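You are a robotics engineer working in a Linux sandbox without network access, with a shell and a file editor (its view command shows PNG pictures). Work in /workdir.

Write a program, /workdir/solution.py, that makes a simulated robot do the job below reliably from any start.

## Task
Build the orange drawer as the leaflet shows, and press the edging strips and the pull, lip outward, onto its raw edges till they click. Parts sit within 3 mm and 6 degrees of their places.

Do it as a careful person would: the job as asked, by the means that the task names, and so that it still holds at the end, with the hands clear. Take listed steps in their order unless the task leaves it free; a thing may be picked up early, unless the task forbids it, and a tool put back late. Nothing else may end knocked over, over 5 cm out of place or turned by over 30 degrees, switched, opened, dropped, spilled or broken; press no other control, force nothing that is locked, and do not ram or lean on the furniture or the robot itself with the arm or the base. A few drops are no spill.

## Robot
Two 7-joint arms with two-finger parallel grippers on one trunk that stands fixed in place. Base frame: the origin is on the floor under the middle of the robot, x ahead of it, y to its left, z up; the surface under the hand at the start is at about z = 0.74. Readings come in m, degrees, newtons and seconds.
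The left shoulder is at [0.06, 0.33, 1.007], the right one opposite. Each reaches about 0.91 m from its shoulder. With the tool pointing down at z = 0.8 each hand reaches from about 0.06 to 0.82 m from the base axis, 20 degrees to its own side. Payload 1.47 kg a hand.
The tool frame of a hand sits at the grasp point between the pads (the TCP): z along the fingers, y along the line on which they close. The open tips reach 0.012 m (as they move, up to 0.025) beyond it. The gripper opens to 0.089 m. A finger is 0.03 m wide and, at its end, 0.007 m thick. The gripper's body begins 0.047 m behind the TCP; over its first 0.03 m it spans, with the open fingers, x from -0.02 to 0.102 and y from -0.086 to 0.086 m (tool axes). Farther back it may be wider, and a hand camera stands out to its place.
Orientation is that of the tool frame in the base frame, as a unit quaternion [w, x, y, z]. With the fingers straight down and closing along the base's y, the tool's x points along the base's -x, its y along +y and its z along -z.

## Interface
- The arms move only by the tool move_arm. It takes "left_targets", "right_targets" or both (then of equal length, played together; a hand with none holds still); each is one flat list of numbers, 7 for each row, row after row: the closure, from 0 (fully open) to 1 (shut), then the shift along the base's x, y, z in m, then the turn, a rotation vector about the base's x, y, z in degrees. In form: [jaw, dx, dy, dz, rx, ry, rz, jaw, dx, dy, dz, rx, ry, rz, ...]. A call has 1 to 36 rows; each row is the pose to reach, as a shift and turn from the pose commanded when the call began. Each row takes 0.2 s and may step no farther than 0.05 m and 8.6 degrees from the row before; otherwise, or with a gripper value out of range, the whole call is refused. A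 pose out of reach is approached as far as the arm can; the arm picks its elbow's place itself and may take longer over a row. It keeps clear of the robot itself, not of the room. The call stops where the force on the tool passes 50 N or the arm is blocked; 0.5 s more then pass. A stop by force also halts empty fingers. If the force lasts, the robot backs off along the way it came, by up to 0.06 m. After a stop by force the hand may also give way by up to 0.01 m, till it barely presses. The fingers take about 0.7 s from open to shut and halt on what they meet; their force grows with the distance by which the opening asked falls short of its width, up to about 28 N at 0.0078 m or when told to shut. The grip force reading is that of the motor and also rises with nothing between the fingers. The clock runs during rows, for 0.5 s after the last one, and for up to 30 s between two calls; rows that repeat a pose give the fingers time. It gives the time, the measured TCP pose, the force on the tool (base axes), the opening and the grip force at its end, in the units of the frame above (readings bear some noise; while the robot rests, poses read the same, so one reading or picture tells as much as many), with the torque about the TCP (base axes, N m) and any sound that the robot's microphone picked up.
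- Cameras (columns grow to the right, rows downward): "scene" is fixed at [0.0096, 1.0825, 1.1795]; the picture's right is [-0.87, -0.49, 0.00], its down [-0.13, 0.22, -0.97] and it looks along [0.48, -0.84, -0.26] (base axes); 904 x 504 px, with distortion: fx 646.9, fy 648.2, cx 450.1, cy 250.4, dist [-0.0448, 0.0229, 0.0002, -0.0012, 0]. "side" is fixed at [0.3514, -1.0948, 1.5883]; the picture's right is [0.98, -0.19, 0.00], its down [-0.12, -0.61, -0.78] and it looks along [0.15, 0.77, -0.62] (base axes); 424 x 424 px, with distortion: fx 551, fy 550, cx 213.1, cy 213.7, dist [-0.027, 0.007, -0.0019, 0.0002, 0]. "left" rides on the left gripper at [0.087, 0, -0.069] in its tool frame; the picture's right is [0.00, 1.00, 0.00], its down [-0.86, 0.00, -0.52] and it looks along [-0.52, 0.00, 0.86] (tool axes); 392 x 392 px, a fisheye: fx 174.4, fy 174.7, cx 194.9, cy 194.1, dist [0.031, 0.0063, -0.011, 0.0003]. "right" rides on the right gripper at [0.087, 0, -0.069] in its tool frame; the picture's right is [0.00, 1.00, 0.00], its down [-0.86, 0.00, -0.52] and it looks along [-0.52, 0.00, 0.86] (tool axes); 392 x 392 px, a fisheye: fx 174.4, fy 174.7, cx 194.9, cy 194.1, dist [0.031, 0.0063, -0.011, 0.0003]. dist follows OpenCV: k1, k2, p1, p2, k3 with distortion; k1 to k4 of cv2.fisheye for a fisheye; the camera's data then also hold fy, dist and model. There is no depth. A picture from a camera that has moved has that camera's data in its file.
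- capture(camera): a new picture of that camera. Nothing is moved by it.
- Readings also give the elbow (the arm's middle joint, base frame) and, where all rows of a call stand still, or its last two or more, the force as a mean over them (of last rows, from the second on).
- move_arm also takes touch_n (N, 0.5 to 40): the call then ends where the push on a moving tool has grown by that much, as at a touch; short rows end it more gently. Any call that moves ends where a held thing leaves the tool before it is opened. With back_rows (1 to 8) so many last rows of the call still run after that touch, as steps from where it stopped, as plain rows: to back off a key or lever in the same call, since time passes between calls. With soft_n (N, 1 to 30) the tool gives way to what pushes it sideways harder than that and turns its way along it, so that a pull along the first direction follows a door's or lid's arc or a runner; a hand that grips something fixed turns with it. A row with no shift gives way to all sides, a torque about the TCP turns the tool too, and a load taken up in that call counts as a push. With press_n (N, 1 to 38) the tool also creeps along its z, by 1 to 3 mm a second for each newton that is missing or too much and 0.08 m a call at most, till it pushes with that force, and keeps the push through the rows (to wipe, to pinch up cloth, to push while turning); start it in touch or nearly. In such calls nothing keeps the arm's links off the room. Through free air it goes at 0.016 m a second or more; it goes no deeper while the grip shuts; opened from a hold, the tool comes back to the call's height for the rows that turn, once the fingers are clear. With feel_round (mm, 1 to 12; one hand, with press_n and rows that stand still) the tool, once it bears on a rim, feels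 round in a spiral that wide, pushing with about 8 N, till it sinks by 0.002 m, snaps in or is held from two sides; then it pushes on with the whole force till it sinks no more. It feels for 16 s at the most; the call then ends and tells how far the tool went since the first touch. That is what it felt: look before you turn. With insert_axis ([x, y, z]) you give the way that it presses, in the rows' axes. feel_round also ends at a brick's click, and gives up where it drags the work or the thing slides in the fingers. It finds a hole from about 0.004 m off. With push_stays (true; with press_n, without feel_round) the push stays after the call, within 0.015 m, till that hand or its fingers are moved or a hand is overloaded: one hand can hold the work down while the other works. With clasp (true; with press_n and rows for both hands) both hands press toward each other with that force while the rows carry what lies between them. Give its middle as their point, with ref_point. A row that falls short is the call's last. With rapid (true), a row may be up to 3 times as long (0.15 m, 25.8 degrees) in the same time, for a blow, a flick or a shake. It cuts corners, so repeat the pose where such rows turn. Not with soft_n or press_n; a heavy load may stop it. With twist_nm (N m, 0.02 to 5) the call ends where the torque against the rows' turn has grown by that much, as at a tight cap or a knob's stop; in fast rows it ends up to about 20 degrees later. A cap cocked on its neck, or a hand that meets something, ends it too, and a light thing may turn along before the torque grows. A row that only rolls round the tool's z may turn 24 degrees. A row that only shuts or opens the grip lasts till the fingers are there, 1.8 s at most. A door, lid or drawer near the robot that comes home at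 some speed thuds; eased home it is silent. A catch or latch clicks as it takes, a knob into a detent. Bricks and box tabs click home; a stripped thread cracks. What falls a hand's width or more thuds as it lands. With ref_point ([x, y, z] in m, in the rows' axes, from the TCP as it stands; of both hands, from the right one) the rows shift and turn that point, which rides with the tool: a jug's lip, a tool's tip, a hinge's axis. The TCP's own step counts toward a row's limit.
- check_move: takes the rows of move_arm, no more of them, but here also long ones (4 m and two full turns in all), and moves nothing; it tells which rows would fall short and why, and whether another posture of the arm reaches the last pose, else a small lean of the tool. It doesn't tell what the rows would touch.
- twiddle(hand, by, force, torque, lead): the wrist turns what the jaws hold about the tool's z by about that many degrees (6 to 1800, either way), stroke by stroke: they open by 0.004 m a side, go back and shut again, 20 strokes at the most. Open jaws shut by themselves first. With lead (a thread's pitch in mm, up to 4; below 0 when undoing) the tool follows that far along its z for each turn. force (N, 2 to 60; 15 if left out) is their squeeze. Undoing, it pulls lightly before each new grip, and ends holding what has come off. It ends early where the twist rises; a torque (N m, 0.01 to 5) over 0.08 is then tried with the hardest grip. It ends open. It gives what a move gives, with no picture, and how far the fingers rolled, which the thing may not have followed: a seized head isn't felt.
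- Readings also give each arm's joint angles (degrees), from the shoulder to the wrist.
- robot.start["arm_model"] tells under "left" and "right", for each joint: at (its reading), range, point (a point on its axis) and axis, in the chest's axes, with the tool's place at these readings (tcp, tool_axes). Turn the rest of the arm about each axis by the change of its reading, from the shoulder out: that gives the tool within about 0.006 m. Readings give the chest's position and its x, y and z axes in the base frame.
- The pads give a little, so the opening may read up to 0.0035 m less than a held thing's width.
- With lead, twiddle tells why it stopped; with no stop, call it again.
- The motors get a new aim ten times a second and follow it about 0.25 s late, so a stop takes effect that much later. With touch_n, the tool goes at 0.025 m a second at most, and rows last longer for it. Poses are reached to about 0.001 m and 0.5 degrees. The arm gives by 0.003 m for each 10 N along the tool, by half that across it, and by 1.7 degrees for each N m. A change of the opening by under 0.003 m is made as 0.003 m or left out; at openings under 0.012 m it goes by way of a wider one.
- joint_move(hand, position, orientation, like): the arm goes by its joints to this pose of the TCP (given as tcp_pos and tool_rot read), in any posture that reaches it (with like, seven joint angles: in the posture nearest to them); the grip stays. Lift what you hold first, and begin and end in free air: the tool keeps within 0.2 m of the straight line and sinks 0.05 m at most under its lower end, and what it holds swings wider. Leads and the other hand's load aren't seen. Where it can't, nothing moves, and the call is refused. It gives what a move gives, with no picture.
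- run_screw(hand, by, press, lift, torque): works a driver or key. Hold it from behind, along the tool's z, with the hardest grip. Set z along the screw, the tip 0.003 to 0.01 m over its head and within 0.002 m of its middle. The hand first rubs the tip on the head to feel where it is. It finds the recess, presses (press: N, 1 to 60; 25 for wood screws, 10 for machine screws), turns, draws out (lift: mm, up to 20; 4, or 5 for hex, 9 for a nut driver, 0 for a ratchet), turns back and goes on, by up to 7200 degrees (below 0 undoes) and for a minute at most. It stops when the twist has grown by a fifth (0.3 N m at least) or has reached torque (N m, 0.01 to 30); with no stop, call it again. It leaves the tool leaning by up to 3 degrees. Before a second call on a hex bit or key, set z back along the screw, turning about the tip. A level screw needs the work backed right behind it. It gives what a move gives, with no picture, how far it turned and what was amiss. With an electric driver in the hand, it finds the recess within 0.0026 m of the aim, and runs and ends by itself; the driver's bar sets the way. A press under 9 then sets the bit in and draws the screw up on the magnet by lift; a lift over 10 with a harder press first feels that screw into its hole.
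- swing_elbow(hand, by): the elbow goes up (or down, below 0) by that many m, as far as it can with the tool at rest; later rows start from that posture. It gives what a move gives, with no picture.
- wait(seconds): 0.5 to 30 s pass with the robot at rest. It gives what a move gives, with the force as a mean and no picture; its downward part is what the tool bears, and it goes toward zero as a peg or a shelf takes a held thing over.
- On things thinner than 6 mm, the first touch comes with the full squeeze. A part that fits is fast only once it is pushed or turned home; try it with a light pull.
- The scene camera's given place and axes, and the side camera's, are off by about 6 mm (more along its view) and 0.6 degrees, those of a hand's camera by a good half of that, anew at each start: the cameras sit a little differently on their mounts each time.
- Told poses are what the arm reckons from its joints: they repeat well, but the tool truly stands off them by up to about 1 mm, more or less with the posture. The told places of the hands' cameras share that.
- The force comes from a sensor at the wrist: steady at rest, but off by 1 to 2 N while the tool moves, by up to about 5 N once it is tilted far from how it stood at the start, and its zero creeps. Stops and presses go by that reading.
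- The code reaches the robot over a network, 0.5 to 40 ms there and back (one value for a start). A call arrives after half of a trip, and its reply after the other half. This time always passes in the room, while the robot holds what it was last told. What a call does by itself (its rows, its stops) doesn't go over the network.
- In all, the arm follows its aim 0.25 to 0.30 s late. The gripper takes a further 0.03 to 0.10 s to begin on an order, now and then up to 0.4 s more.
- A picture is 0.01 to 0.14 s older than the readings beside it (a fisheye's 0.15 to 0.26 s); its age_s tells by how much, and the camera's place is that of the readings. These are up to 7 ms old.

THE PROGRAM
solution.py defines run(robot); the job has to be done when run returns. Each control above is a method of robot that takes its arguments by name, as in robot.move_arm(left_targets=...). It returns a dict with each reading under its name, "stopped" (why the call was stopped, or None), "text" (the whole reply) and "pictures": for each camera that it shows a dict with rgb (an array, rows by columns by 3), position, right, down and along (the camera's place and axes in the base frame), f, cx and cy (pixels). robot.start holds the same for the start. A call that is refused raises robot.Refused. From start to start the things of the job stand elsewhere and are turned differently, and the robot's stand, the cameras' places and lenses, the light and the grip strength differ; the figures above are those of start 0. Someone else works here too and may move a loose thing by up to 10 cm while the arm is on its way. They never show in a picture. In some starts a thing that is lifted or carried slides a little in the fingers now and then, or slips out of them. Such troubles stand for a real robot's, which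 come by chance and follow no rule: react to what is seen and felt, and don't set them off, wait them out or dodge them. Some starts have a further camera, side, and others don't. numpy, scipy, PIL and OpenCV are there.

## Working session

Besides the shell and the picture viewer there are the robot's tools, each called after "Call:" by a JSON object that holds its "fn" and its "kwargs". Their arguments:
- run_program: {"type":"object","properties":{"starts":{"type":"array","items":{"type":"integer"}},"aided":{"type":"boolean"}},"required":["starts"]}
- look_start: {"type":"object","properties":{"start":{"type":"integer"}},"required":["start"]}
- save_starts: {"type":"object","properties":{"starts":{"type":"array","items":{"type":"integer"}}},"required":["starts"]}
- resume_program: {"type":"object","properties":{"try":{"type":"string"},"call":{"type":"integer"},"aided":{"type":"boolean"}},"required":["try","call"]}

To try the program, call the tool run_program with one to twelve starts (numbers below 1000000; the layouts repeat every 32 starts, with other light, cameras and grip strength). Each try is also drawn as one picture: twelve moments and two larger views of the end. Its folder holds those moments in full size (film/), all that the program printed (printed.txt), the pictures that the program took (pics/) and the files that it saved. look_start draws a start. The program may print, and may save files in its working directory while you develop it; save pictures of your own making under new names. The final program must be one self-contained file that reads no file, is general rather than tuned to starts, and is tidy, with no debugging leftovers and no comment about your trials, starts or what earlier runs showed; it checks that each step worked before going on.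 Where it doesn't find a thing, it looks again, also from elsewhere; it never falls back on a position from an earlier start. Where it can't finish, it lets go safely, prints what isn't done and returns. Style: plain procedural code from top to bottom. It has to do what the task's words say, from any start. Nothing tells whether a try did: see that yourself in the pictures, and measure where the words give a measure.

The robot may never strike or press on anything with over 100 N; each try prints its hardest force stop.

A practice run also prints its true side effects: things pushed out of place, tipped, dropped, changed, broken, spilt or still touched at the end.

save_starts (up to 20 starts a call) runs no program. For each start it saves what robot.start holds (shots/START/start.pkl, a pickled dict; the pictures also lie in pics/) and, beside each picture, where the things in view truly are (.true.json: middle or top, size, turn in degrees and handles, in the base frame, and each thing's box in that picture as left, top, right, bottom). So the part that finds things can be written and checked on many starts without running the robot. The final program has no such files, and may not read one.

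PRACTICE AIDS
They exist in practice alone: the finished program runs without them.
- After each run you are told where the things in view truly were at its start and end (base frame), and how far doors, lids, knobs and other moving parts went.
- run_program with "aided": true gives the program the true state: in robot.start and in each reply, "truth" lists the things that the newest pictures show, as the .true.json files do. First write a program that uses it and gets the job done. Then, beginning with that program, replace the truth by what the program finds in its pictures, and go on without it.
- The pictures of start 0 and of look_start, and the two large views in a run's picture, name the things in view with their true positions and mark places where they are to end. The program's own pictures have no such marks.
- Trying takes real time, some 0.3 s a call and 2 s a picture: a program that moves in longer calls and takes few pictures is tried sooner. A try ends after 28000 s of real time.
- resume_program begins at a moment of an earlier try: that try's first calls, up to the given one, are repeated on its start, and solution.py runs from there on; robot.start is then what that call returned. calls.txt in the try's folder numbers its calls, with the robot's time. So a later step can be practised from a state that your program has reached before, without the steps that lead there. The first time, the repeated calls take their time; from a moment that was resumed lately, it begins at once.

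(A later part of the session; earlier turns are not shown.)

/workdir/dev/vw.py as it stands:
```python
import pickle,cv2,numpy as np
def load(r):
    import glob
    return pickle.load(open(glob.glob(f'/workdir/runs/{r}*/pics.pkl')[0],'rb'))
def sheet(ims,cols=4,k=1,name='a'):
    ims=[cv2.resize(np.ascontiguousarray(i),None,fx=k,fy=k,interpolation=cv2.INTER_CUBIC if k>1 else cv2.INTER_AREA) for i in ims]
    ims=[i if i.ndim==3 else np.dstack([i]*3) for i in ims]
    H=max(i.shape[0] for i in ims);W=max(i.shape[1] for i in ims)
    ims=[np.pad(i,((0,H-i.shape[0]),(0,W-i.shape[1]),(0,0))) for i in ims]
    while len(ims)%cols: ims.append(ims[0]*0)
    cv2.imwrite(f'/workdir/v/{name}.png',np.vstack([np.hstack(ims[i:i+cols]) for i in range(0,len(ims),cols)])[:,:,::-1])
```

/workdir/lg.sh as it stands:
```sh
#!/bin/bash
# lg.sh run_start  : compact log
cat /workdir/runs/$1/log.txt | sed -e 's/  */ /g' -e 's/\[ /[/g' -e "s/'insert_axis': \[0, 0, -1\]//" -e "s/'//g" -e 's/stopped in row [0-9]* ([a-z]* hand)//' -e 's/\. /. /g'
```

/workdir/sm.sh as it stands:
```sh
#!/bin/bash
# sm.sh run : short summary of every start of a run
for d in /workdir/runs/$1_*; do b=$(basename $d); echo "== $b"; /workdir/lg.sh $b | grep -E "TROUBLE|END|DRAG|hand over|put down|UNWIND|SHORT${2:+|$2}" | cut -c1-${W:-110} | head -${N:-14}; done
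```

```bash
cd /workdir && ./lg.sh 012_start5 | cut -c1-200 | sed -n 1,140p
```

```text
[9 p2] drawer [649.03 77.39 748.32 -0.14 0.15 -44.03] [0.17 0.1 0.1 0.12 0.14 0.09 0.11 0.23 0.3 0.32 0.86 0.86]
[21 p8] mount right [2.78 4.4 -5.92 0.47 0.09 -0.22] [649.54 73.24 756. 0. 0. -43.79] 6
[34 p14] mount left [0.66 -0.99 6.15 -0.29 0.06 -0.31] [649.64 74.63 756. 0. 0. -43.36] 6
[59 p26] found front +28/77/63(680,366,804 r-0 m) -17/24/14 -16/37/38
[59 p26] found side +51/76/63(570,365,796 r0 m33) +43/68/62(878,367,790 r-1 m19) -22/44/37 -21/46/43
[59 p26] found back +50/78/55(625,366,796 r-0 m) -12/12/15 -12/21/10
[59 p26] found long divider +59/72/71(698,-215,784 r-0 m) +54/74/75(738,-215,783 r-0 m) -12/12/10 -10/0/0
[59 p26] found short divider +77/71/71(659,-215,783 r-1 m) +73/65/71(582,-214,785 r0 m) +70/69/71(620,-215,784 r0 m) -26/28/48 -25/65/55
[59 p26] found long strip +46/76/78(788,-252,753 r9 m22) -5/55/25 -4/58/28
[59 p26] found short strip +38/76/59(439,-16,759 r1 m17) +35/81/58(472,-218,745 r-177 m16) -9/41/33 -9/50/19
[59 p26] found pull +12/77/56(512,437,765 r-0 m52) -7/13/6 -6/12/3
[69 p31] examined short strip 0.86 0.86 roll -0.78 margin 31
[71 p32] pick right short strip 0.83 0.87 [0.72 0.07 0.13 0. -0.02 -0.16] roll 0 along 0 cost -0.8
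[72 p32] call right {touch_n: 8} [436. -15.5 793.4] [-0.2, 0.1, -0.1] [-0.01, -0.02, 0.0] 31.5 
[73 p32] call right {touch_n: 6} [435.8 -15.8 774.9] [-0.3, -0.1, -0.1] [0.01, -0.04, 0.0] 31.5 
[74 p32] gripped 15.9 of 15.4 [-0.3 -0.1 0.2] [0.04, -0.06, 0.0]
[76 p33] held 0.81 0.85 [-0.76 0.01 -0.83 0. 0.98 -0.04]
[76 p33] put down short strip [480. -340. 740. 0. 0. 0.]
[78 p33] call right {touch_n: 4} [480.6 -339.5 781.4] [-0.2, 0.0, -0.3] [-0.01, -0.03, 0.01] 15.9 
[79 p33] call right {touch_n: 2.5} [481.6 -340.1 776. ] [-0.4, -0.3, 0.8] [-0.03, -0.1, -0.02] 15.9 : TOUCH
[82 p33] DRAG 120.0 left
[85 p34] drawer 0.84 [-0.63 0.39 0.84 0.03]
[87 p34] call left {touch_n: 6} [541.3 69. 784. ] [0.0, 0.2, 0.2] [-0.03, 0.0, 0.0] 23.7 
[88 p34] gripped 8.1 of 8.0 [0.1 0.1 0.7] [-0.02, 0.01, 0.02]
[89 p34] call left {touch_n: 20} [421.6 68.8 784.4] [1.3, 0.3, 0.1] [-0.04, -0.02, 0.01] 8.1 
[98 p37] drawer [529.87 72.25 756.03 -0.13 0.2 -44.01] [0.24 0.21 0.75 0.75 0.75 0.25 0.25 0.23 0.3 0.26 0.75 0.75]
[101 p38] pick left back 0.91 0.8 [-0.94 -0.88 0.19 -0. -0.04 0. ] roll 0 along 0 cost -0.41
[102 p38] call left {touch_n: 8} [625.3 365.3 833.9] [0.1, 0.3, 0.3] [-0.04, 0.02, 0.01] 31.5 
[103 p38] call left {touch_n: 6} [625.5 364.8 793.8] [-0.1, 0.1, -0.1] [-0.02, -0.01, 0.0] 31.5 
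[104 p38] gripped 15.9 of 16.0 [-1. 0. 0.4] [-0.02, 0.04, -0.08]
[107 p39] held 0.83 0.73 [-0.1 0.89 -0.06 0. 0.21 -0.37]
[107 p39] drawer 0.83 [0.29 0.03 -0.31 0.4 ]
[108 p39] call left {touch_n: 6} [584.6 129.1 819.8] [0.0, 0.1, -0.9] [-0.02, 0.0, 0.0] 15.9 
[109 p40] held 0.83 0.74 [-0.12 -0.01 -0.32 0. -0.01 -0.03]
[109 p40] drawer 0.85 [0.13 -0.64 0.02 -0.06]
[111 p40] call left {touch_n: 3} [583.8 128.9 811.9] [0.1, 0.3, -1.2] [-0.04, 0.02, 0.0] 15.9 : TOUCH
[111 p40] entry False 8.81 [-0.82 0.07 0.09]
[112 p40] call left {press_n: 8, feel_round: 2, } [584.3 127.5 803.2] [-2.3, -0.8, 7.7] [-0.18, -0.01, 0.2] 15.9 the left tool went since the first touch: [-0.0007, -0.0009, -0.0008]
[113 p41] held 0.84 0.74 [-0.02 -0.08 -0.57 0.01 -0.22 -0.24]
[113 p41] drawer 0.87 [0.97 -0.85 0.52 0.11]
[113 p41] felt 0.15 [-0.24 -0.2 0.37]
[114 p41] call left {touch_n: 24} [585.4 126.7 799.7] [-8.7, 1.4, 22.4] [-0.08, 0.26, 0.06] 15.9 
[114 p41] pushed -3.35 0
[120 p41] call left {touch_n: 4} [537.6 170.4 830.5] [-0.2, 0.4, 0.9] [-0.05, 0.02, 0.0] 0.0 : TOUCH
[121 p41] call left {press_n: 28, } [538.4 170. 829.9] [-10.9, 4.2, 27.7] [0.02, 0.3, 0.02] 0.0 
[124 p41] call left {touch_n: 4} [630.5 82.6 830.3] [0.4, -0.1, 0.4] [-0.02, 0.03, -0.01] 0.0 : TOUCH
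[125 p41] call left {press_n: 28, } [632. 83.3 829.9] [-10.3, 5.8, 27.7] [0.18, 0.44, -0.05] 0.0 
[126 p41] PRESSED back [-1.69 -1.69] 0
[128 p42] pick left side 0.85 0.7 [-0.25 -0.85 0.25 -0.01 -0.1 -0.24] roll 0 along 0 cost -0.23
[129 p42] call left {touch_n: 8} [570.7 364.5 833.2] [0.2, 0.2, -0.1] [-0.03, 0.04, 0.0] 32.1 
[130 p42] call left {touch_n: 6} [570.3 364. 793.3] [0.0, 0.1, 0.0] [-0.02, -0.01, 0.0] 32.1 
[131 p42] gripped 15.9 of 16.0 [-0.1 0. 0.2] [0.0, 0.0, 0.0]
[134 p43] held 0.84 0.73 [0.29 0.76 -0.2 -0.01 -0.25 -0.48]
[134 p43] drawer 0.87 [0.74 2.5 -0.58 -0.15]
[135 p43] call left {touch_n: 6} [459.1 138.7 818.4] [0.3, 0.1, -0.3] [-0.02, 0.04, 0.0] 15.9 
[136 p44] held 0.83 0.77 [-0.01 0.03 -0.05 -0.02 -0.1 -0. ]
[136 p44] drawer 0.85 [0.49 -0.4 0.28 0.03]
[138 p44] call left {touch_n: 3} [460.3 138.3 809. ] [0.0, 0.1, -0.6] [-0.05, 0.02, 0.0] 15.9 
[138 p44] entry True 6.32 [-0.5 0.25 0.05]
[139 p44] call left {touch_n: 24} [460.6 138.5 803.1] [-0.1, 0.9, 0.6] [-0.07, 0.08, -0.01] 15.9 : TOUCH
[139 p44] pushed 0.42 0
[145 p44] call left {touch_n: 4} [433.2 108.5 830.3] [-0.4, 0.4, 1.1] [-0.04, -0.02, 0.0] 0.0 : TOUCH
[146 p44] call left {press_n: 28, } [435.8 106. 830.1] [-4.2, 3.1, 26.3] [0.01, 0.25, -0.03] 0.0 
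[149 p44] call left {touch_n: 4} [490.7 168.3 830.3] [0.0, 0.7, 0.9] [-0.06, 0.0, 0.0] 0.0 : TOUCH
[150 p44] call left {press_n: 28, } [493.3 165.9 830.1] [-5.6, 2.2, 27.5] [0.01, 0.21, 0.03] 0.0 
[151 p44] PRESSED side [-1.2 -1.21] 0
[153 p45] pick left side 0.82 0.53 [0.41 -1.27 -0.99 0.08 -0.14 -0.2 ] roll 0 along 0 cost 9.91
[154 p45] call left {touch_n: 8} [871.6 364.7 825.5] [0.5, -0.3, 1.0] [0.0, 0.14, 0.05] 44.7 
[155 p45] call left {touch_n: 6} [871.8 365. 785.5] [0.3, -0.2, 0.8] [0.0, 0.1, 0.05] 44.7 
[156 p45] gripped 15.9 of 16.0 [0.7 -0.3 1.2] [0.05, 0.12, 0.02]
[159 p46] held 0.8 0.63 [-1.1 0.84 -1.6 0.06 -0.24 -0.47]
[159 p46] drawer 0.86 [-0.39 -3.17 0.04 -0.32]
[160 p46] call left {touch_n: 6} [599.3 1.2 818.5] [0.3, -0.1, -0.6] [0.01, 0.05, -0.01] 15.9 
[161 p47] held 0.85 0.73 [-0.1 0.02 0.1 -0.01 -0.04 -0.01]
[161 p47] drawer 0.86 [0.5 1.38 0.81 0.09]
[163 p47] call left {touch_n: 3} [602.1 3.6 808.4] [0.5, 0.0, -0.6] [0.03, -0.02, 0.01] 15.9 
[163 p47] entry True 5.26 [-0.77 -0.22 0.04]
[164 p47] call left {touch_n: 24} [602.9 3.2 803.1] [-7.0, 3.7, 17.2] [0.15, 0.28, 0.0] 15.9 
[164 p47] pushed -0.04 0
[170 p47] call left {touch_n: 4} [630.8 31.5 830.3] [0.2, 0.2, 1.1] [0.01, 0.06, 0.0] 0.0 : TOUCH
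[171 p47] call left {press_n: 28, } [633.8 28.7 830.1] [-6.1, 2.4, 27.3] [0.08, 0.2, 0.02] 0.0 
[174 p47] call left {touch_n: 4} [572.9 -28.5 830.3] [0.1, 0.2, 0.3] [-0.03, 0.05, -0.01] 0.0 : TOUCH
[175 p47] call left {press_n: 28, } [576.4 -31.6 829.9] [-5.5, 2.8, 27.7] [0.05, 0.31, -0.02] 0.0 
[176 p47] PRESSED side [-2.12 -2.24] 0
[178 p48] pick left front 0.9 0.82 [-0.73 -1.21 -0.14 -0. -0.12 -0.09] roll 0 along 12.0 cost -0.42
[179 p48] call left {touch_n: 8} [680.3 376.9 842.3] [0.3, 0.1, 0.3] [-0.01, 0.05, 0.0] 33.9 
[180 p48] call left {touch_n: 6} [680.6 376.5 801.6] [-0.2, 0.3, 0.0] [-0.05, -0.02, 0.0] 33.9 
[181 p48] gripped 18.0 of 18.0 [-0.2 0.3 0.6] [-0.06, -0.01, -0.03]
[184 p49] held 0.87 0.74 [0.07 0.87 0.21 0.02 0.16 -0.33]
[184 p49] drawer 0.91 [-1.08 0.31 -0.53 0.03]
[185 p49] call left {touch_n: 6} [482.8 4.2 828.6] [0.5, 0.2, -1.5] [-0.05, 0.06, 0.0] 18.0 
[186 p50] held 0.87 0.75 [0.06 0.02 -0.12 -0.01 -0.25 -0.02]
[186 p50] drawer 0.88 [-0.74 0.56 0.65 0.13]
[188 p50] call left {touch_n: 3} [484.6 6.6 819.1] [0.2, 0.1, -1.2] [-0.11, 0.03, -0.02] 18.0 
[188 p50] entry True 6.62 [-0.05 0.34 0.05]
[189 p50] call left {touch_n: 24} [484.9 6.1 812. ] [-0.2, 0.3, 1.3] [-0.02, 0.12, -0.02] 18.0 : TOUCH
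[189 p50] pushed -0.48 0
[195 p50] call left {touch_n: 4} [424.2 63.6 838. ] [0.2, 0.6, 1.1] [-0.07, 0.07, 0.0] 0.0 : TOUCH
[196 p50] call left {press_n: 28, } [424.5 63.4 837.9] [-10.1, 8.9, 27.6] [0.21, 0.34, 0.0] 0.0 
[199 p50] call left {touch_n: 4} [526.9 -35. 838.3] [0.3, 0.2, 0.8] [-0.06, 0.03, 0.01] 0.0 : TOUCH
[200 p50] call left {press_n: 28, } [528.7 -36.5 838. ] [-10.1, 7.0, 29.3] [0.23, 0.35, 0.11] 0.0 
[201 p50] PRESSED front [-2.33 -2.26] 0
[204 p51] pick right long divider 0.9 0.63 [-0.7 -0.44 0.62 0. 0.11 0.09] roll 0 along 0 cost -0.18
[205 p51] call right {touch_n: 8} [697.8 -215.9 821.6] [-0.3, -0.2, 0.3] [0.02, -0.03, 0.01] 21.6 
[206 p51] call right {touch_n: 6} [698.2 -215.5 791.4] [-0.2, -0.2, 0.2] [0.03, -0.03, 0.01] 21.6 
[207 p51] gripped 6.0 of 6.0 [-0.3 -0.2 0.1] [0.04, -0.04, 0.02]
[210 p52] held 0.75 0.65 [-0.43 -0.03 -0.62 -0. -0.4 -0.04]
[210 p52] drawer 0.9 [2.56 0.23 -0.46 -0.03]
[211 p52] call right {touch_n: 6} [548.2 85.9 862.4] [-0.5, -0.3, -0.2] [0.04, -0.05, 0.01] 6.0 
[212 p53] held 0.78 0.66 [-0.04 -0.03 0.03 -0. -0.02 0.09]
[212 p53] drawer 0.91 [1.09 -0.72 -0.12 -0.08]
[214 p53] call right {touch_n: 3} [548.9 85.1 849.5] [-0.2, 0.0, 0.0] [0.06, -0.03, -0.03] 6.0 : TOUCH
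[214 p53] entry False 48.71 [0.23 0.02 0.08]
[215 p53] call right {press_n: 8, feel_round: 2, } [549.4 85.1 801. ] [0.8, 2.0, 5.7] [0.03, -0.1, 0.02] 6.0 the right tool went since the first touch: [0.0002, -0.0009, -0.0004]
[216 p54] held 0.8 0.0 [-0.25 0.09 0.12 0. -0.82 0.03]
[216 p54] drawer 0.9 [-0.12 0.31 0.75 0.13]
[216 p54] felt -0.66 [0.37 0.09 0.03]
[217 p54] call right {touch_n: 6} [549.3 84.9 801. ] [1.4, 1.8, 0.5] [0.0, -0.08, -0.02] 6.0 : TOUCH
[217 p54] pushed -0.66 0
[223 p54] call right {touch_n: 4} [508.2 125. 818.2] [-0.5, -0.3, 1.0] [0.03, -0.05, 0.0] 0.0 : TOUCH
[224 p54] call right {press_n: 10, } [508.3 125.3 818. ] [-2.2, -2.8, 10.3] [-0.04, -0.01, -0.02] 0.0 
[227 p54] call right {touch_n: 4} [589.5 48.2 818.1] [-0.7, -0.8, 0.8] [0.03, -0.03, 0.01] 0.0 : TOUCH
[228 p54] call right {press_n: 10, } [589.6 48.2 818. ] [-4.1, -3.7, 10.6] [0.0, 0.13, 0.05] 0.0 
[229 p54] PRESSED long divider [-2.39 -2.4 ] 0
[231 p55] pick right long divider 0.89 0.57 [-0.56 -0.07 0.42 0.01 0.12 0.13] roll 0 along 0 cost -0.18
[232 p55] call right {touch_n: 8} [737.9 -215.5 820.7] [-0.5, -0.3, 0.2] [0.04, -0.06, 0.01] 21.9 
[233 p55] call right {touch_n: 6} [738.3 -215.7 790.3] [-0.6, -0.3, 0.2] [0.03, -0.07, 0.01] 21.9 
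[234 p55] gripped 6.0 of 6.0 [-1.2 -0.3 0. ] [0.04, -0.03, 0.02]
[237 p56] held 0.75 0.62 [-0.26 0.02 -2.01 0. -0.66 -0.02]
[237 p56] drawer 0.92 [-0.92 -0.72 0.15 -0.05]
[238 p56] call right {touch_n: 6} [516.2 52.1 863.6] [-0.2, 0.0, 0.1] [0.0, -0.03, 0.0] 6.0 
[239 p57] held 0.78 0.66 [-0.36 0.03 0.4 -0. -0.25 0.02]
[239 p57] drawer 0.91 [1.41 0.33 -0.15 -0.04]
[241 p57] call right {touch_n: 3} [517. 51.5 849.2] [-0.4, -0.5, 0.1] [0.03, -0.01, 0.01] 6.0 : TOUCH
[241 p57] entry False 47.86 [0.51 -0.21 -0.04]
[242 p57] call right {press_n: 8, feel_round: 2, } [516.7 50.6 801. ] [-0.8, 0.0, 0.7] [0.05, -0.01, 0.0] 6.0 the right tool went since the first touch: [-0.0007, -0.001, -0.0484] | : it sank and bear
[243 p58] held 0.81 0.0 [-0.6 -0.04 0.5 -0. -0.71 -0.12]
[243 p58] drawer 0.89 [-0.34 -0.35 0. -0.02]
[243 p58] felt -0.86 [0.09 0.25 0.08]
[244 p58] call right {touch_n: 6} [516.8 50.7 801. ] [-0.5, -0.3, 0.2] [0.05, -0.02, 0.01] 6.0 : TOUCH
```

```bash
cd /workdir && ls runs/012_start5 runs | head -70; cat dev/off.py dev/f1.py dev/h2.py
```

```text
runs:
003_start18
004_start18
005_start18
006_start18
007_start16
007_start18
008_start1
008_start14
008_start15
008_start16
008_start18
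008_start2
008_start27
009_start0
009_start12
009_start13
009_start17
009_start23
009_start25
009_start28
009_start4
009_start5
009_start6
009_start7
009_start8
010_start18
011_start10
012_start0
012_start10
012_start11
012_start15
012_start4
012_start5
012_start6
012_start7

runs/012_start5:
calls.txt
film
film.png
log.txt
pics
pics.pkl
printed.txt
solution.py
"offline access to the program's layers and to the pictures of a run"
import glob,pickle,os,sys,time
from vw import sheet
for f in sorted(glob.glob('/workdir/src/[a-y]_*.py')): exec(compile(open(f).read(),f,'exec'))
if 'run' not in globals(): run=None
exec(open('/workdir/src/z_dev.py').read())
log=lambda *a: print(*[round(float(x),2) if isinstance(x,(float,np.floating)) else x for x in a])
def rundir(r):
    return f"/workdir/runs/{r}"
def pics(r):
    out=[];dr=rundir(r)
    files=sorted([f for f in glob.glob(dr+'/pics/*.png') if not os.path.basename(f).startswith('000_')],key=lambda f:int(os.path.basename(f).split('_')[0]))
    for d,f in zip(pickle.load(open(dr+'/pics.pkl','rb')),files):
        p=SimpleNamespace(**d); p.file=f
        p.rgb=np.ascontiguousarray(cv2.imread(f)[:,:,::-1])
        p.image=p.rgb.astype(np.float32)@np.array([[0.33, 1, -0.5], [0.34, 0, 1], [0.33, -1, -0.5]], np.float32);out.append(p)
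        p.image[...,1:]-=p.image[...,:1]*pickle.loads(p.state).get("tint",{}).get(p.hand,0)
    return out
def at(p): vars(cell).update(pickle.loads(p.state)); DEV.truth=p.truth; return p
def draw(p,items,k=2,blockers=()):
    im=cv2.resize(p.rgb,None,fx=k,fy=k,interpolation=cv2.INTER_CUBIC)
    for n,(model,T) in enumerate(items):
        m,h,_=edges_in_view(p,model,T,[b for j,(M,U) in enumerate(items) if j!=n for b in solids_of(M,U)])
        for a,b in zip(project(p,m-h*.35),project(p,m+h*.35)):
            cv2.line(im,tuple(np.int32(((a+.5)*k-.5)*16)),tuple(np.int32(((b+.5)*k-.5)*16)),[(0,255,0),(255,0,255),(0,255,255)][n%3],1,cv2.LINE_AA,4)
    return im
def state_items(p):
    it=[(cell.built,cell.drawer)]
    if cell.held[p.hand]: it.append((alone(cell.held[p.hand].kind),p.tool@cell.held[p.hand].grip))
    return it+[(alone(q.kind),q.pose) for q in cell.loose]
def data(r):
    "pictures of a dataset run by stage, with final mounts"
    P=pics(r); st=[pickle.loads(p.state)['stage'] for p in P]
    at(P[-1]); T=pickle.loads(P[0].state)['loose']
    return P,st,T
import re,glob,sys,numpy as np
np.set_printoptions(precision=1,suppress=True,linewidth=200)
for d in sorted(glob.glob(f'/workdir/runs/{sys.argv[1]}_*')):
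    prev=None; R={'left':[],'right':[]}
    for l in open(d+'/log.txt'):
        m=re.search(r'call (\w+) (\{.*\}) \[(.*?)\] \[(.*?)\]',l)
        if not m: continue
        p=np.array(m[3].split(),float); f=np.array(eval(m[4]))
        if 'press_n' in m[2] and 'feel' not in m[2] and f[2]>20:
            r=p[:2]-[60,330 if m[1]=='left' else -330]; u=r/np.linalg.norm(r); v=np.array([-u[1],u[0]])*(1 if m[1]=='left' else -1)
            R[m[1]].append([np.linalg.norm(r),f[:2]@u,f[:2]@v,f[2],(p-prev)[:2]@u,(p-prev)[:2]@v])
        prev=p
    print(d[-2:],*[f'{h[0]} {np.median(R[h],0)} max {abs(np.array(R[h])[:,4:]).max():.1f}' for h in R if R[h]])
import off
from off import *
rows=[]
for r in sorted(glob.glob('../runs/012*')+glob.glob('../runs/008*'))[int(sys.argv[1])::2]:
    P=pics(r.split('/')[-1]); last=None
    for i,p in enumerate(P):
        at(p); part=cell.held[p.hand]
        if not part or p.tool[2,2]>-.9: last=None; continue
        if last: continue
        last=1; axes=p.tool@frame((0,0,TIP-.01)); B=solids_of(cell.built,cell.drawer); E=p.tool@part.grip; F=[]
        for ch in [(0,0,0,0,0,0)]+[(0,0,d,0,s,0) for d in range(-5,25,5) for s in range(-15,16,5)]:
            s=fit([p],alone(part.kind),nudge(axes,ch)@E,(2,.7,1,.1,1,.4),(12,3,2),B,axes); F.append((s.score,s.ends,offset(axes,s.pose@inv(E)@axes)))
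        alt=max([f for f in F if abs(f[2][2]-F[0][2][2])>2 or abs(f[2][4]-F[0][2][4])>2],key=lambda f:f[0])
        rows.append((r[8:11]+r[-2:],i,part.kind,F[0],alt))
pickle.dump(rows,open(f'/tmp/h{sys.argv[1]}.pkl','wb'))
```

```bash
cd /workdir && N=12 ./sm.sh 012 'drawer \[' | cut -c1-120
```

```text
== 012_start0
[9 p2] drawer [652.19 -78.04 759.38 -0.15 -0.36 8.99] [0.17 0.17 0.2 0.19 0.2 0.15 0.11 0.82 0.82 0.82 0.34 0.
[59 p26] DRAG 105.0 right
[73 p30] drawer [543.64 -73.35 755.84 -0.29 -0.27 12.58] [0.19 0.25 0.82 0.82 0.82 0.44 0.23 0.81 0.82 0.82 0.
[134 p38] TROUBLE the side does not sit in its place
[187 p51] TROUBLE the side does not sit in its place
[210 p61] SHORT left [175.3, -71.0, -92.2, 90.2, -70.8, 87.9, 8.0] [-41.85 -0.03 0.17 0.13 0.28 0.22]
[213 p61] UNWIND left [48.9, 19.9, 1.8, 72.6, -0.5, 87.5, -26.0] [0.62 0.8 -0.4 -0.16 -0.02 0.15]
[219 p62] hand over left side [180. 0. 54.5 21.81] to 0 0
[240 p69] SHORT right [-48.4, 60.3, 96.4, 123.3, -61.3, 78.5, -29.6] [-1.13 -0.84 3.95 -0.09 -0.1 -0.09]
[249 p72] SHORT right [-48.8, 56.4, 94.9, 123.6, -58.3, 74.8, -30.2] [-2.2 -1.04 3.45 0.13 0.28 0.08]
[261 p76] SHORT right [-48.3, 48.7, 91.9, 123.9, -53.0, 69.2, -32.5] [-1.81 -0.98 4.14 0.15 -0.48 -0.11]
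[270 p79] SHORT right [-48.9, 45.9, 90.8, 124.5, -50.5, 65.6, -33.9] [-2.72 -0.97 3.81 -0.31 0.1 -0.04]
== 012_start10
[8 p2] drawer [709.02 102.34 760.05 -0.26 -0.2 -89.01] [0.22 0.2 0.21 0.21 0.18 0.14 0.18 0.17 0.24 0.18 0.88 
[58 p26] DRAG 185.0 left
[74 p30] drawer [539.4 128.22 756.2 0.16 0.03 -71.64] [0.15 0.13 0.14 0.16 0.19 0.13 0.21 0.24 0.3 0.23 0.82 0
[216 p49] SHORT right [13.2, 48.3, 46.9, 76.7, -33.4, 69.8, -47.4] [1.27 -4.46 14.55 1.16 -0.12 -0.04]
[245 p52] TROUBLE the long divider does not sit in its place
[273 p63] hand over right long divider [180. 0. -75. 20.36] to 0 0
[312 p69] TROUBLE the long divider does not sit in its place
[313 p69] SHORT left [117.1, -20.5, -87.9, 141.5, -68.1, 33.4, 82.6] [-4.3 -0.52 9.47 -0.09 0.07 -0.14]
[365 p92] TROUBLE the fingers did not get round the long divider
[388 p103] TROUBLE the long divider is no longer where it was seen
[389 p103] END 8
== 012_start11
[8 p2] drawer [687.71 -1.32 760.28 0.13 -0.37 -82.11] [0.12 0.14 0.11 0.14 0.16 0.17 0.15 0.21 0.21 0.24 0.79 
[66 p28] put down side [580. 460. 740. 0. 0. 90.]
[72 p28] DRAG 90.0 left
[87 p32] drawer [603.5 11.91 756.57 0.06 -0.18 -74.73] [0.14 0.15 0.22 0.59 0.75 0.75 0.16 0.23 0.26 0.19 0.75
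[95 p33] SHORT left [175.3, -76.3, -91.3, 53.8, -78.1, 96.8, -24.9] [-2.23 4.21 0.67 0.07 0.09 -0.09]
[98 p33] UNWIND left [23.8, 19.9, 2.6, 72.8, -1.1, 87.4, -48.3] [0.22 -0.16 0.5 0.11 -0.23 -0.16]
[352 p72] hand over right long strip [-0. 0. -0. 7.05] to -180 -75.0
[364 p76] hand over left long strip [180. 0. -75. 1.5] to 270 75.0
[376 p80] hand over right long strip [-90. 0. 75. 7.5] to -180 -75.0
[388 p84] hand over left long strip [180. 0. -75. 1.5] to 270 75.0
[400 p88] hand over right long strip [-90. 0. 75. 7.5] to -180 -75.0
[412 p92] hand over left long strip [180. 0. -75. 1.5] to 270 75.0
== 012_start15
[8 p2] drawer [586.37 1.77 749.13 -0.32 0.26 178.57] [0.11 0.15 0.25 0.25 0.22 0.12 0.11 0.22 0.3 0.26 0.8 0.8
[58 p26] DRAG 10.0 right
[72 p30] drawer [578.89 4.33 755.54 -0.19 0.28 178.07] [0.24 0.24 0.8 0.8 0.8 0.24 0.24 0.31 0.3 0.2 0.8 0.8 ]
[133 p37] TROUBLE the side does not sit in its place
[155 p48] TROUBLE the side is no longer where it was seen
[207 p67] TROUBLE the side does not go into its place
[207 p67] put down side [660. 360. 740. 0. 0. 90.]
[255 p81] TROUBLE the side does not go into its place
[255 p81] put down side [660. 360. 740. 0. 0. 90.]
[263 p81] END 12
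== 012_start4
[9 p2] drawer [533.84 -101.03 752.48 -0.05 0.09 -98.65] [0.11 0.12 0.13 0.1 0.15 0.13 0.15 0.24 0.29 0.23 0.82
[67 p27] SHORT left [175.6, -73.4, -89.1, 81.6, -74.2, 92.6, -20.2] [-2.78 103.9 -1.36 -0.18 -0.07 -0.59]
[70 p27] UNWIND left [37.3, 19.7, 2.0, 73.0, -0.7, 87.3, -59.6] [-0.17 -0.32 0.1 0. 0. 0.3 ]
[97 p29] TROUBLE the back does not sit in its place
[154 p43] TROUBLE the back does not sit in its place
[209 p56] TROUBLE the back does not sit in its place
[264 p69] TROUBLE the back does not sit in its place
[265 p69] END 13
== 012_start5
[9 p2] drawer [649.03 77.39 748.32 -0.14 0.15 -44.03] [0.17 0.1 0.1 0.12 0.14 0.09 0.11 0.23 0.3 0.32 0.86 0.8
[76 p33] put down short strip [480. -340. 740. 0. 0. 0.]
[82 p33] DRAG 120.0 left
[98 p37] drawer [529.87 72.25 756.03 -0.13 0.2 -44.01] [0.24 0.21 0.75 0.75 0.75 0.25 0.25 0.23 0.3 0.26 0.75 
[350 p73] TROUBLE the fingers did not get round the long strip
[470 p102] hand over right short strip [180. -0. -54.2 2.02] to 0 0
[547 p117] END 0
== 012_start6
[9 p2] drawer [604.5 -48.58 758.19 -0.34 0.06 169.24] [0.16 0.15 0.16 0.14 0.12 0.12 0.12 0.83 0.83 0.83 0.24 
[76 p33] put down short strip [500. -400. 740. 0. 0. 0.]
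[82 p33] DRAG 65.0 right
[96 p37] drawer [539.87 -54.69 755.03 0.06 0.38 167.63] [0.28 0.33 0.8 0.8 0.8 0.28 0.2 0.8 0.8 0.8 0.23 0.25]
[120 p44] SHORT left [65.5, 43.9, -31.8, 71.9, 23.1, 70.6, 20.3] [-0.72 0.47 3.58 -0.18 0.04 0.01]
[254 p62] TROUBLE the long divider slipped out of the fingers
[281 p73] TROUBLE the fingers did not get round the long divider
[307 p84] hand over right long divider [90. -0. 75. 19.] to 0 0
[583 p136] END 0
== 012_start7
[9 p2] drawer [498.25 10.7 753.54 -0.29 -0.38 -5.73] [0.22 0.31 0.4 0.77 0.2 0.18 0.11 0.22 0.28 0.25 0.77 0.7
[120 p33] TROUBLE the side does not sit in its place
[143 p44] TROUBLE the side is no longer where it was seen
[170 p55] TROUBLE the side slipped out of the fingers
[193 p66] TROUBLE the side is no longer where it was seen
[194 p66] END 12
```

View /workdir/runs/012_start10/film.png

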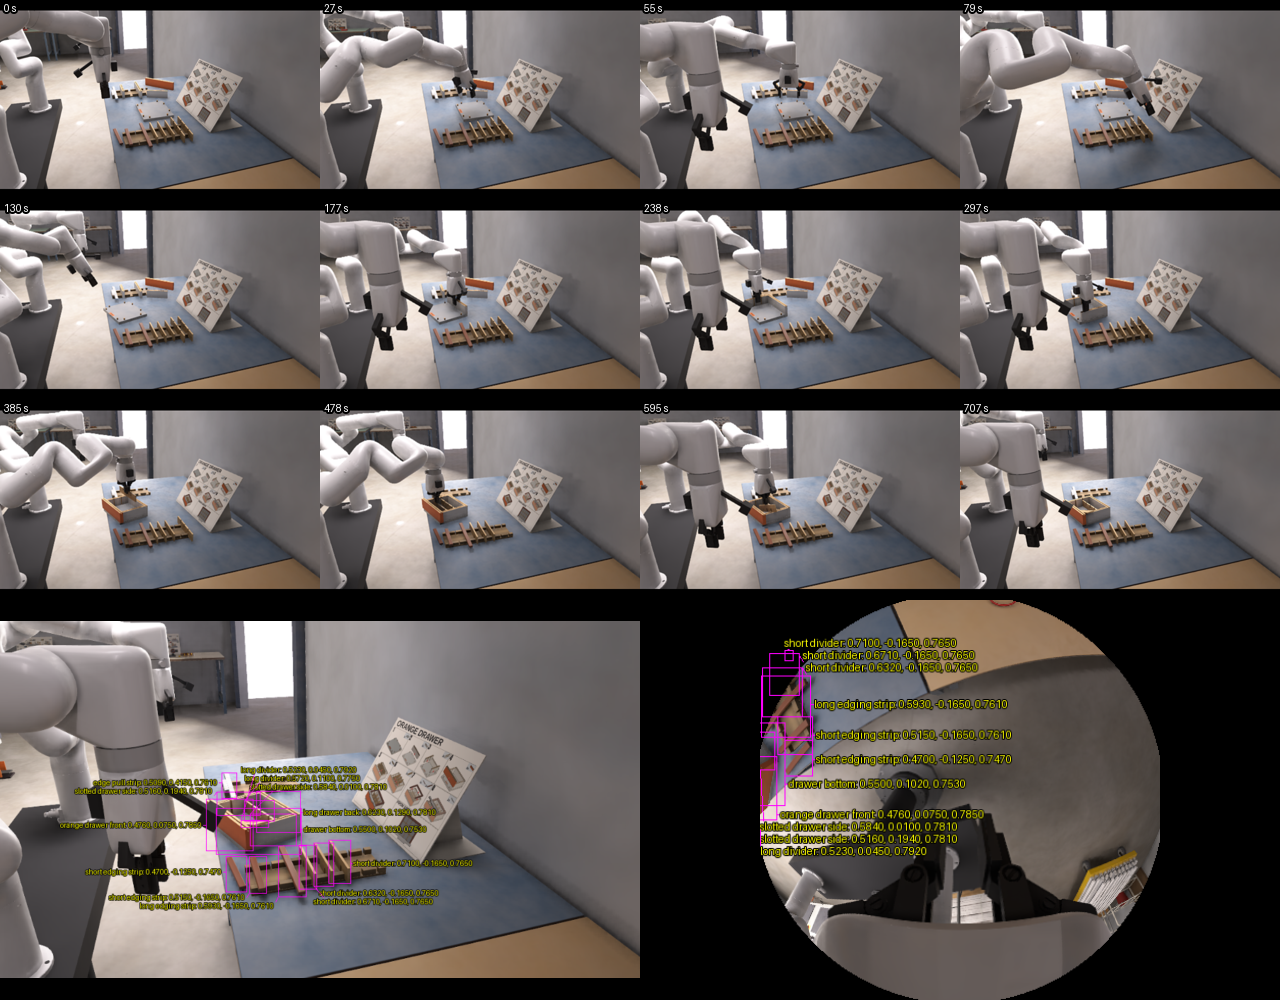

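```bash
cd /workdir && ./lg.sh 012_start5 | grep -B7 -A16 "did not get round" | cut -c1-190; echo; ./lg.sh 012_start6 | grep -B14 -A14 "did not get round" | cut -c1-190
```

```text
[332 p67] call right {touch_n: 4} [594.5 65.4 818.2] [-0.2, -0.4, 1.0] [0.07, -0.02, 0.0] 0.0 : TOUCH
[333 p67] call right {press_n: 10, } [595. 65.8 818. ] [-2.0, -2.1, 9.8] [-0.02, 0.06, 0.01] 0.0 
[334 p67] PRESSED short divider [-1.45 -1.06] 0
[344 p72] examined long strip 0.83 0.78 roll 0.43 margin 38
[346 p73] pick right long strip 0.8 0.84 [-1.38 -0.11 0.73 -0. 0.04 -0.11] roll 0 along 0 cost 0.89
[347 p73] call right {touch_n: 8} [785.5 -252.9 792.8] [-0.4, -0.4, 0.4] [0.07, -0.04, 0.01] 31.5 
[348 p73] call right {touch_n: 6} [786.1 -252.5 778.5] [-1.3, -0.3, 5.0] [0.09, 0.11, -0.01] 32.1 
[350 p73] TROUBLE the fingers did not get round the long strip
[360 p78] found long strip +50/83/77(787,-252,754 r1 m33) -13/34/12(754,-251,809 r-4 m16) -4/56/20(683,-484,790 r67 m9) -4/45/16(910,-493,782 r-46 m4) -3/57/21(786,-484,790 r63 m11) -3/48/24
[370 p83] examined long strip 0.87 0.78 roll -0.72 margin 47
[372 p84] pick right long strip 0.79 0.83 [-2.38 -0.49 0.33 -0. 0.03 -0.33] roll 0 along 18.0 cost 1.31
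[373 p84] call right {touch_n: 8} [786.3 -237.2 792.1] [-0.2, -0.3, 0.5] [0.04, 0.0, 0.01] 32.1 
[374 p84] call right {touch_n: 6} [786. -237.4 774.1] [-0.1, -0.3, 0.6] [0.05, -0.02, 0.02] 32.1 
[375 p84] gripped 15.9 of 15.4 [-0.1 -0.3 0.6] [0.07, -0.02, 0.0]
[378 p85] held 0.84 0.78 [0.93 0.14 -1.61 0. 0.29 -0.09]
[378 p85] drawer 0.88 [0.38 0.79 1.25 0.07]
[379 p85] call right {touch_n: 6} [599.6 112.8 853.1] [0.1, -0.4, 0.2] [0.05, 0.02, 0.01] 15.9 
[380 p86] held 0.83 0.78 [-0.03 -0.04 0.12 0. 0.28 0.04]
[380 p86] drawer 0.89 [0.48 1.2 0.3 -0.09]
[382 p86] call right {touch_n: 3} [600.5 112.6 838.6] [-0.5, -1.2, 0.3] [0.03, 0.0, -0.01] 15.9 : TOUCH
[382 p86] entry False 5.56 [0.13 0.39 0.17]
[383 p86] call right {press_n: 8, feel_round: 2, } [598. 113.3 833.8] [-1.6, 0.8, 1.4] [0.04, -0.04, 0.0] 15.9 the right tool went since the first touch: [-0.0019, 0.0006, -0.0016] | heard: 
[384 p87] held 0.8 0.67 [-0.09 -0.07 0.59 -0. 1.62 0.03]
[384 p87] drawer 0.87 [-1.19 -0.6 0.53 -0.04]

[246 p61] call right {press_n: 10, } [479.5 -64.4 817.9] [-3.1, -1.6, 9.1] [-0.04, 0.02, -0.03] 0.0 
[247 p61] PRESSED long divider [-1.66 -1.83] 0
[249 p62] pick right long divider 0.89 0.74 [0.42 -0.5 0.15 -0. 0.09 -0.11] roll 0 along 0 cost -0.43
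[250 p62] call right {touch_n: 8} [687.3 -265.1 821.8] [0.1, 0.3, 0.3] [-0.04, 0.02, -0.01] 22.0 
[251 p62] call right {touch_n: 6} [688. -264.9 792. ] [0.0, 0.0, 0.4] [0.0, 0.01, -0.01] 22.0 
[252 p62] gripped 6.1 of 6.0 [-0.5 -0.1 0.6] [0.0, 0.06, -0.01]
[254 p62] call right {} [583.7 -266.4 885.5] [-0.4, -0.7, 0.2] [0.08, -0.06, -0.01] 0.0 : the held thing left the tool; the commanded pose is now the measured one
[254 p62] TROUBLE the long divider slipped out of the fingers
[264 p67] found long divider +61/80/77(707,-262,765 r85 m47) -30/47/13(842,-93,749 r151 m0) -24/63/30(507,-83,816 r86 m2) -23/65/54(759,-538,786 r132 m2) -23/66/79(549,-82,761 r179 m1) -21/3
[274 p72] examined long divider 0.81 0.63 roll 89.42 margin 38
[276 p73] pick right long divider 0.87 0.71 [0.15 -0.26 -0.36 0. -0. -0.06] roll 90 along 75.0 cost -0.48
[277 p73] call right {touch_n: 8} [696.3 -338.4 803.8] [0.3, -0.1, 0.2] [0.02, 0.04, 0.0] 53.6 
[278 p73] call right {touch_n: 6} [696.9 -338.5 787.6] [-0.1, 0.0, 0.2] [0.0, -0.01, -0.01] 53.6 
[279 p73] gripped 0.0 of 38.0 [0.2 -0.6 2.9] [0.03, 0.05, 0.0]
[281 p73] TROUBLE the fingers did not get round the long divider
[291 p78] found long divider +58/89/79(721,-267,763 r91 m49) -28/34/16(612,-513,769 r173 m1) -28/40/35(687,-534,781 r-140 m9) -27/79/73(536,-124,740 r180 m1) -27/28/7(645,-506,793 r-136 m2) 
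[301 p83] examined long divider 0.91 0.87 roll 89.93 margin 54
[303 p84] pick right long divider 0.88 0.83 [-0.11 -0.73 0.11 0. -0. 0.02] roll 90 along 75.0 cost -0.53
[304 p84] call right {touch_n: 8} [714.7 -344.9 803.7] [0.0, -0.2, 0.2] [0.04, 0.01, -0.01] 54.0 
[305 p84] call right {touch_n: 6} [714.7 -344.8 786.8] [-0.2, 0.1, 0.4] [-0.01, -0.02, -0.01] 54.0 
[306 p84] gripped 38.0 of 38.0 [-0.2 0.3 0.2] [-0.04, -0.02, 0.01]
[307 p84] hand over right long divider [90. -0. 75. 19.] to 0 0
[311 p86] held 0.89 0.78 [-1.73 0.02 0.71 -1.26 -0.37 0.38]
[312 p86] call left {touch_n: 4} [523.3 40.8 988.5] [-0.2, 0.2, -0.2] [-0.04, -0.01, 0.03] 30.0 
[314 p88] held 0.84 0.72 [-0.13 0.24 0.18 1.21 -0.07 0.1 ]
[315 p88] call left {touch_n: 4} [522.6 18.5 968. ] [-0.6, 0.2, -0.4] [-0.07, -0.03, 0.06] 30.0 
[316 p88] gripped 6.1 of 6.0 [-0.5 0.1 -0.5] [-0.08, 0.0, 0.07]
[321 p89] held 0.8 0.65 [0.36 0.67 -1.6 0. -0.06 -0.3 ]
[321 p89] drawer 0.92 [0.12 -0.25 0.13 0.51]
```

```bash
cd /workdir && ./lg.sh 012_start5 | sed -n '/hand over/,$p' | cut -c1-170
```

```text
[470 p102] hand over right short strip [180. -0. -54.2 2.02] to 0 0
[474 p104] held 0.83 0.81 [-0.38 0.78 -0.01 5.76 -0.16 -0.1 ]
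[475 p104] call left {touch_n: 4} [570.4 42.7 954.4] [1.0, -0.6, -1.1] [-0.23, 0.04, -0.24] 38.7 
[477 p106] held 0.8 0.71 [0.6 0.06 1.34 0.82 0.1 -0.03]
[478 p106] call left {touch_n: 4} [570.1 25. 953. ] [0.8, -0.4, -1.0] [-0.21, 0.04, -0.21] 38.7 
[479 p106] gripped 15.9 of 15.4 [1. -0.3 -1.1] [-0.24, 0.03, -0.2]
[484 p107] held 0.74 0.77 [-2.5 0.75 -0.25 0. 0.46 -0.45]
[484 p107] drawer 0.88 [-1.9 5.53 -0.44 -1.2 ]
[485 p107] call left {touch_n: 6} [607.7 7.5 853.1] [0.1, 0.9, 0.1] [-0.14, 0.01, 0.0] 15.9 
[486 p108] held 0.76 0.83 [0.08 -0.06 -0.27 0. 0.07 0.07]
[486 p108] drawer 0.86 [0.65 -0.03 0.58 -0.02]
[488 p108] call left {touch_n: 3} [608.1 6.1 844.1] [0.0, 1.1, 0.5] [-0.13, -0.04, -0.01] 15.9 : TOUCH
[488 p108] entry False 10.82 [0.1 0.88 -0.09]
[489 p108] call left {press_n: 8, feel_round: 2, } [605.1 5.8 835.5] [1.3, 0.8, -0.2] [-0.14, -0.01, -0.19] 15.9 the left tool went since the first touch: [-0.0031, -0.00
[490 p109] held 0.73 0.86 [0.78 0.05 -0.94 0. -0.07 0.03]
[490 p109] drawer 0.87 [-1.28 -0.66 -0.2 -0.11]
[490 p109] felt 3.36 [-0.51 0.31 -0.33]
[491 p109] call left {touch_n: 26} [606.3 4.9 833.3] [-2.6, 6.9, 17.2] [0.09, 0.2, -0.16] 15.9 heard: snap
[491 p109] pushed 1.16 3
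[497 p109] call left {touch_n: 4} [605. 4.6 839.4] [0.2, 0.8, 0.4] [-0.15, 0.04, -0.01] 0.0 : TOUCH
[498 p109] call left {press_n: 30, } [608.2 1.5 839.7] [-2.8, 5.6, 30.1] [-0.05, 0.23, -0.1] 0.0 
[501 p109] call left {touch_n: 4} [575.3 -25.8 839.4] [0.3, 1.4, 0.2] [-0.17, 0.03, 0.0] 0.0 : TOUCH
[502 p109] call left {press_n: 30, } [578.1 -29. 839.5] [-3.7, 4.3, 29.6] [0.06, 0.16, 0.01] 0.0 
[505 p109] call left {touch_n: 4} [634.6 34.1 839.4] [0.0, 0.8, 0.1] [-0.09, 0.02, 0.0] 0.0 : TOUCH
[506 p109] call left {press_n: 30, } [637.3 31.3 839.5] [-4.5, 4.3, 29.9] [0.0, 0.24, -0.07] 0.0 
[507 p109] PRESSED short strip [-0.51 -0.71 -0.68] 1
[517 p114] examined pull 0.71 0.54 roll -1.54 margin 51
[519 p115] pick left pull 0.7 0.79 [-0.58 -0.63 -0.78 0.01 0.04 0.71] roll 0 along 11.8 cost -0.58
[520 p115] call left {touch_n: 8} [518.3 452.2 802.7] [0.4, 0.6, 0.1] [-0.12, 0.06, -0.02] 46.8 
[521 p115] call left {touch_n: 6} [519.7 450.6 784.4] [-0.1, 1.0, -0.1] [-0.17, -0.01, -0.01] 46.8 
[522 p115] gripped 31.2 of 31.0 [0.4 0.9 -0.4] [-0.09, 0.0, -0.02]
[525 p116] held 0.68 0.84 [0.59 0.46 1.38 -0.01 -0.99 -0.63]
[525 p116] drawer 0.84 [-0.73 -0.53 0.59 -0.02]
[526 p116] call left {touch_n: 6} [481.7 6.3 863.1] [0.4, 1.0, -1.4] [-0.16, 0.05, -0.01] 31.2 
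[527 p117] held 0.69 0.84 [0.03 0.04 0.11 -0.01 -0.05 -0.02]
[527 p117] drawer 0.84 [-0.22 0.32 -0.75 0.04]
[529 p117] call left {touch_n: 3} [481.9 6.7 845.1] [0.1, 1.2, -0.9] [-0.19, 0.02, -0.02] 31.2 
[529 p117] entry True 2.05 [0.14 0.04 -0.14]
[530 p117] call left {touch_n: 26} [481.2 5.8 841.2] [-6.1, 7.1, 19.3] [-0.04, 0.17, 0.01] 30.9 heard: snap
[530 p117] pushed -1.85 4
[536 p117] call left {touch_n: 4} [478.4 18.9 847.4] [0.3, 1.5, 0.6] [-0.19, 0.03, 0.0] 0.0 : TOUCH
[537 p117] call left {press_n: 30, } [478.1 18.2 847.2] [-8.5, 12.7, 30.5] [0.12, 0.23, 0.04] 0.0 
[540 p117] call left {touch_n: 4} [427.9 69.1 847.4] [0.3, 1.2, 0.9] [-0.18, 0.03, -0.01] 0.0 : TOUCH
[541 p117] call left {press_n: 30, } [427.9 68.7 847.1] [-8.7, 10.6, 29.4] [0.02, 0.19, 0.07] 0.0 
[544 p117] call left {touch_n: 4} [528.6 -31.2 847.4] [0.4, 1.4, 0.7] [-0.19, 0.0, 0.0] 0.0 : TOUCH
[545 p117] call left {press_n: 30, } [528.5 -31.9 847.1] [-8.7, 12.9, 31.0] [0.19, 0.3, 0.02] 0.0 
[546 p117] PRESSED pull [-0.79 -0.88 -0.89] 1
[547 p117] END 0
[547 p117] real time 1410.24 cpu 53.92
```

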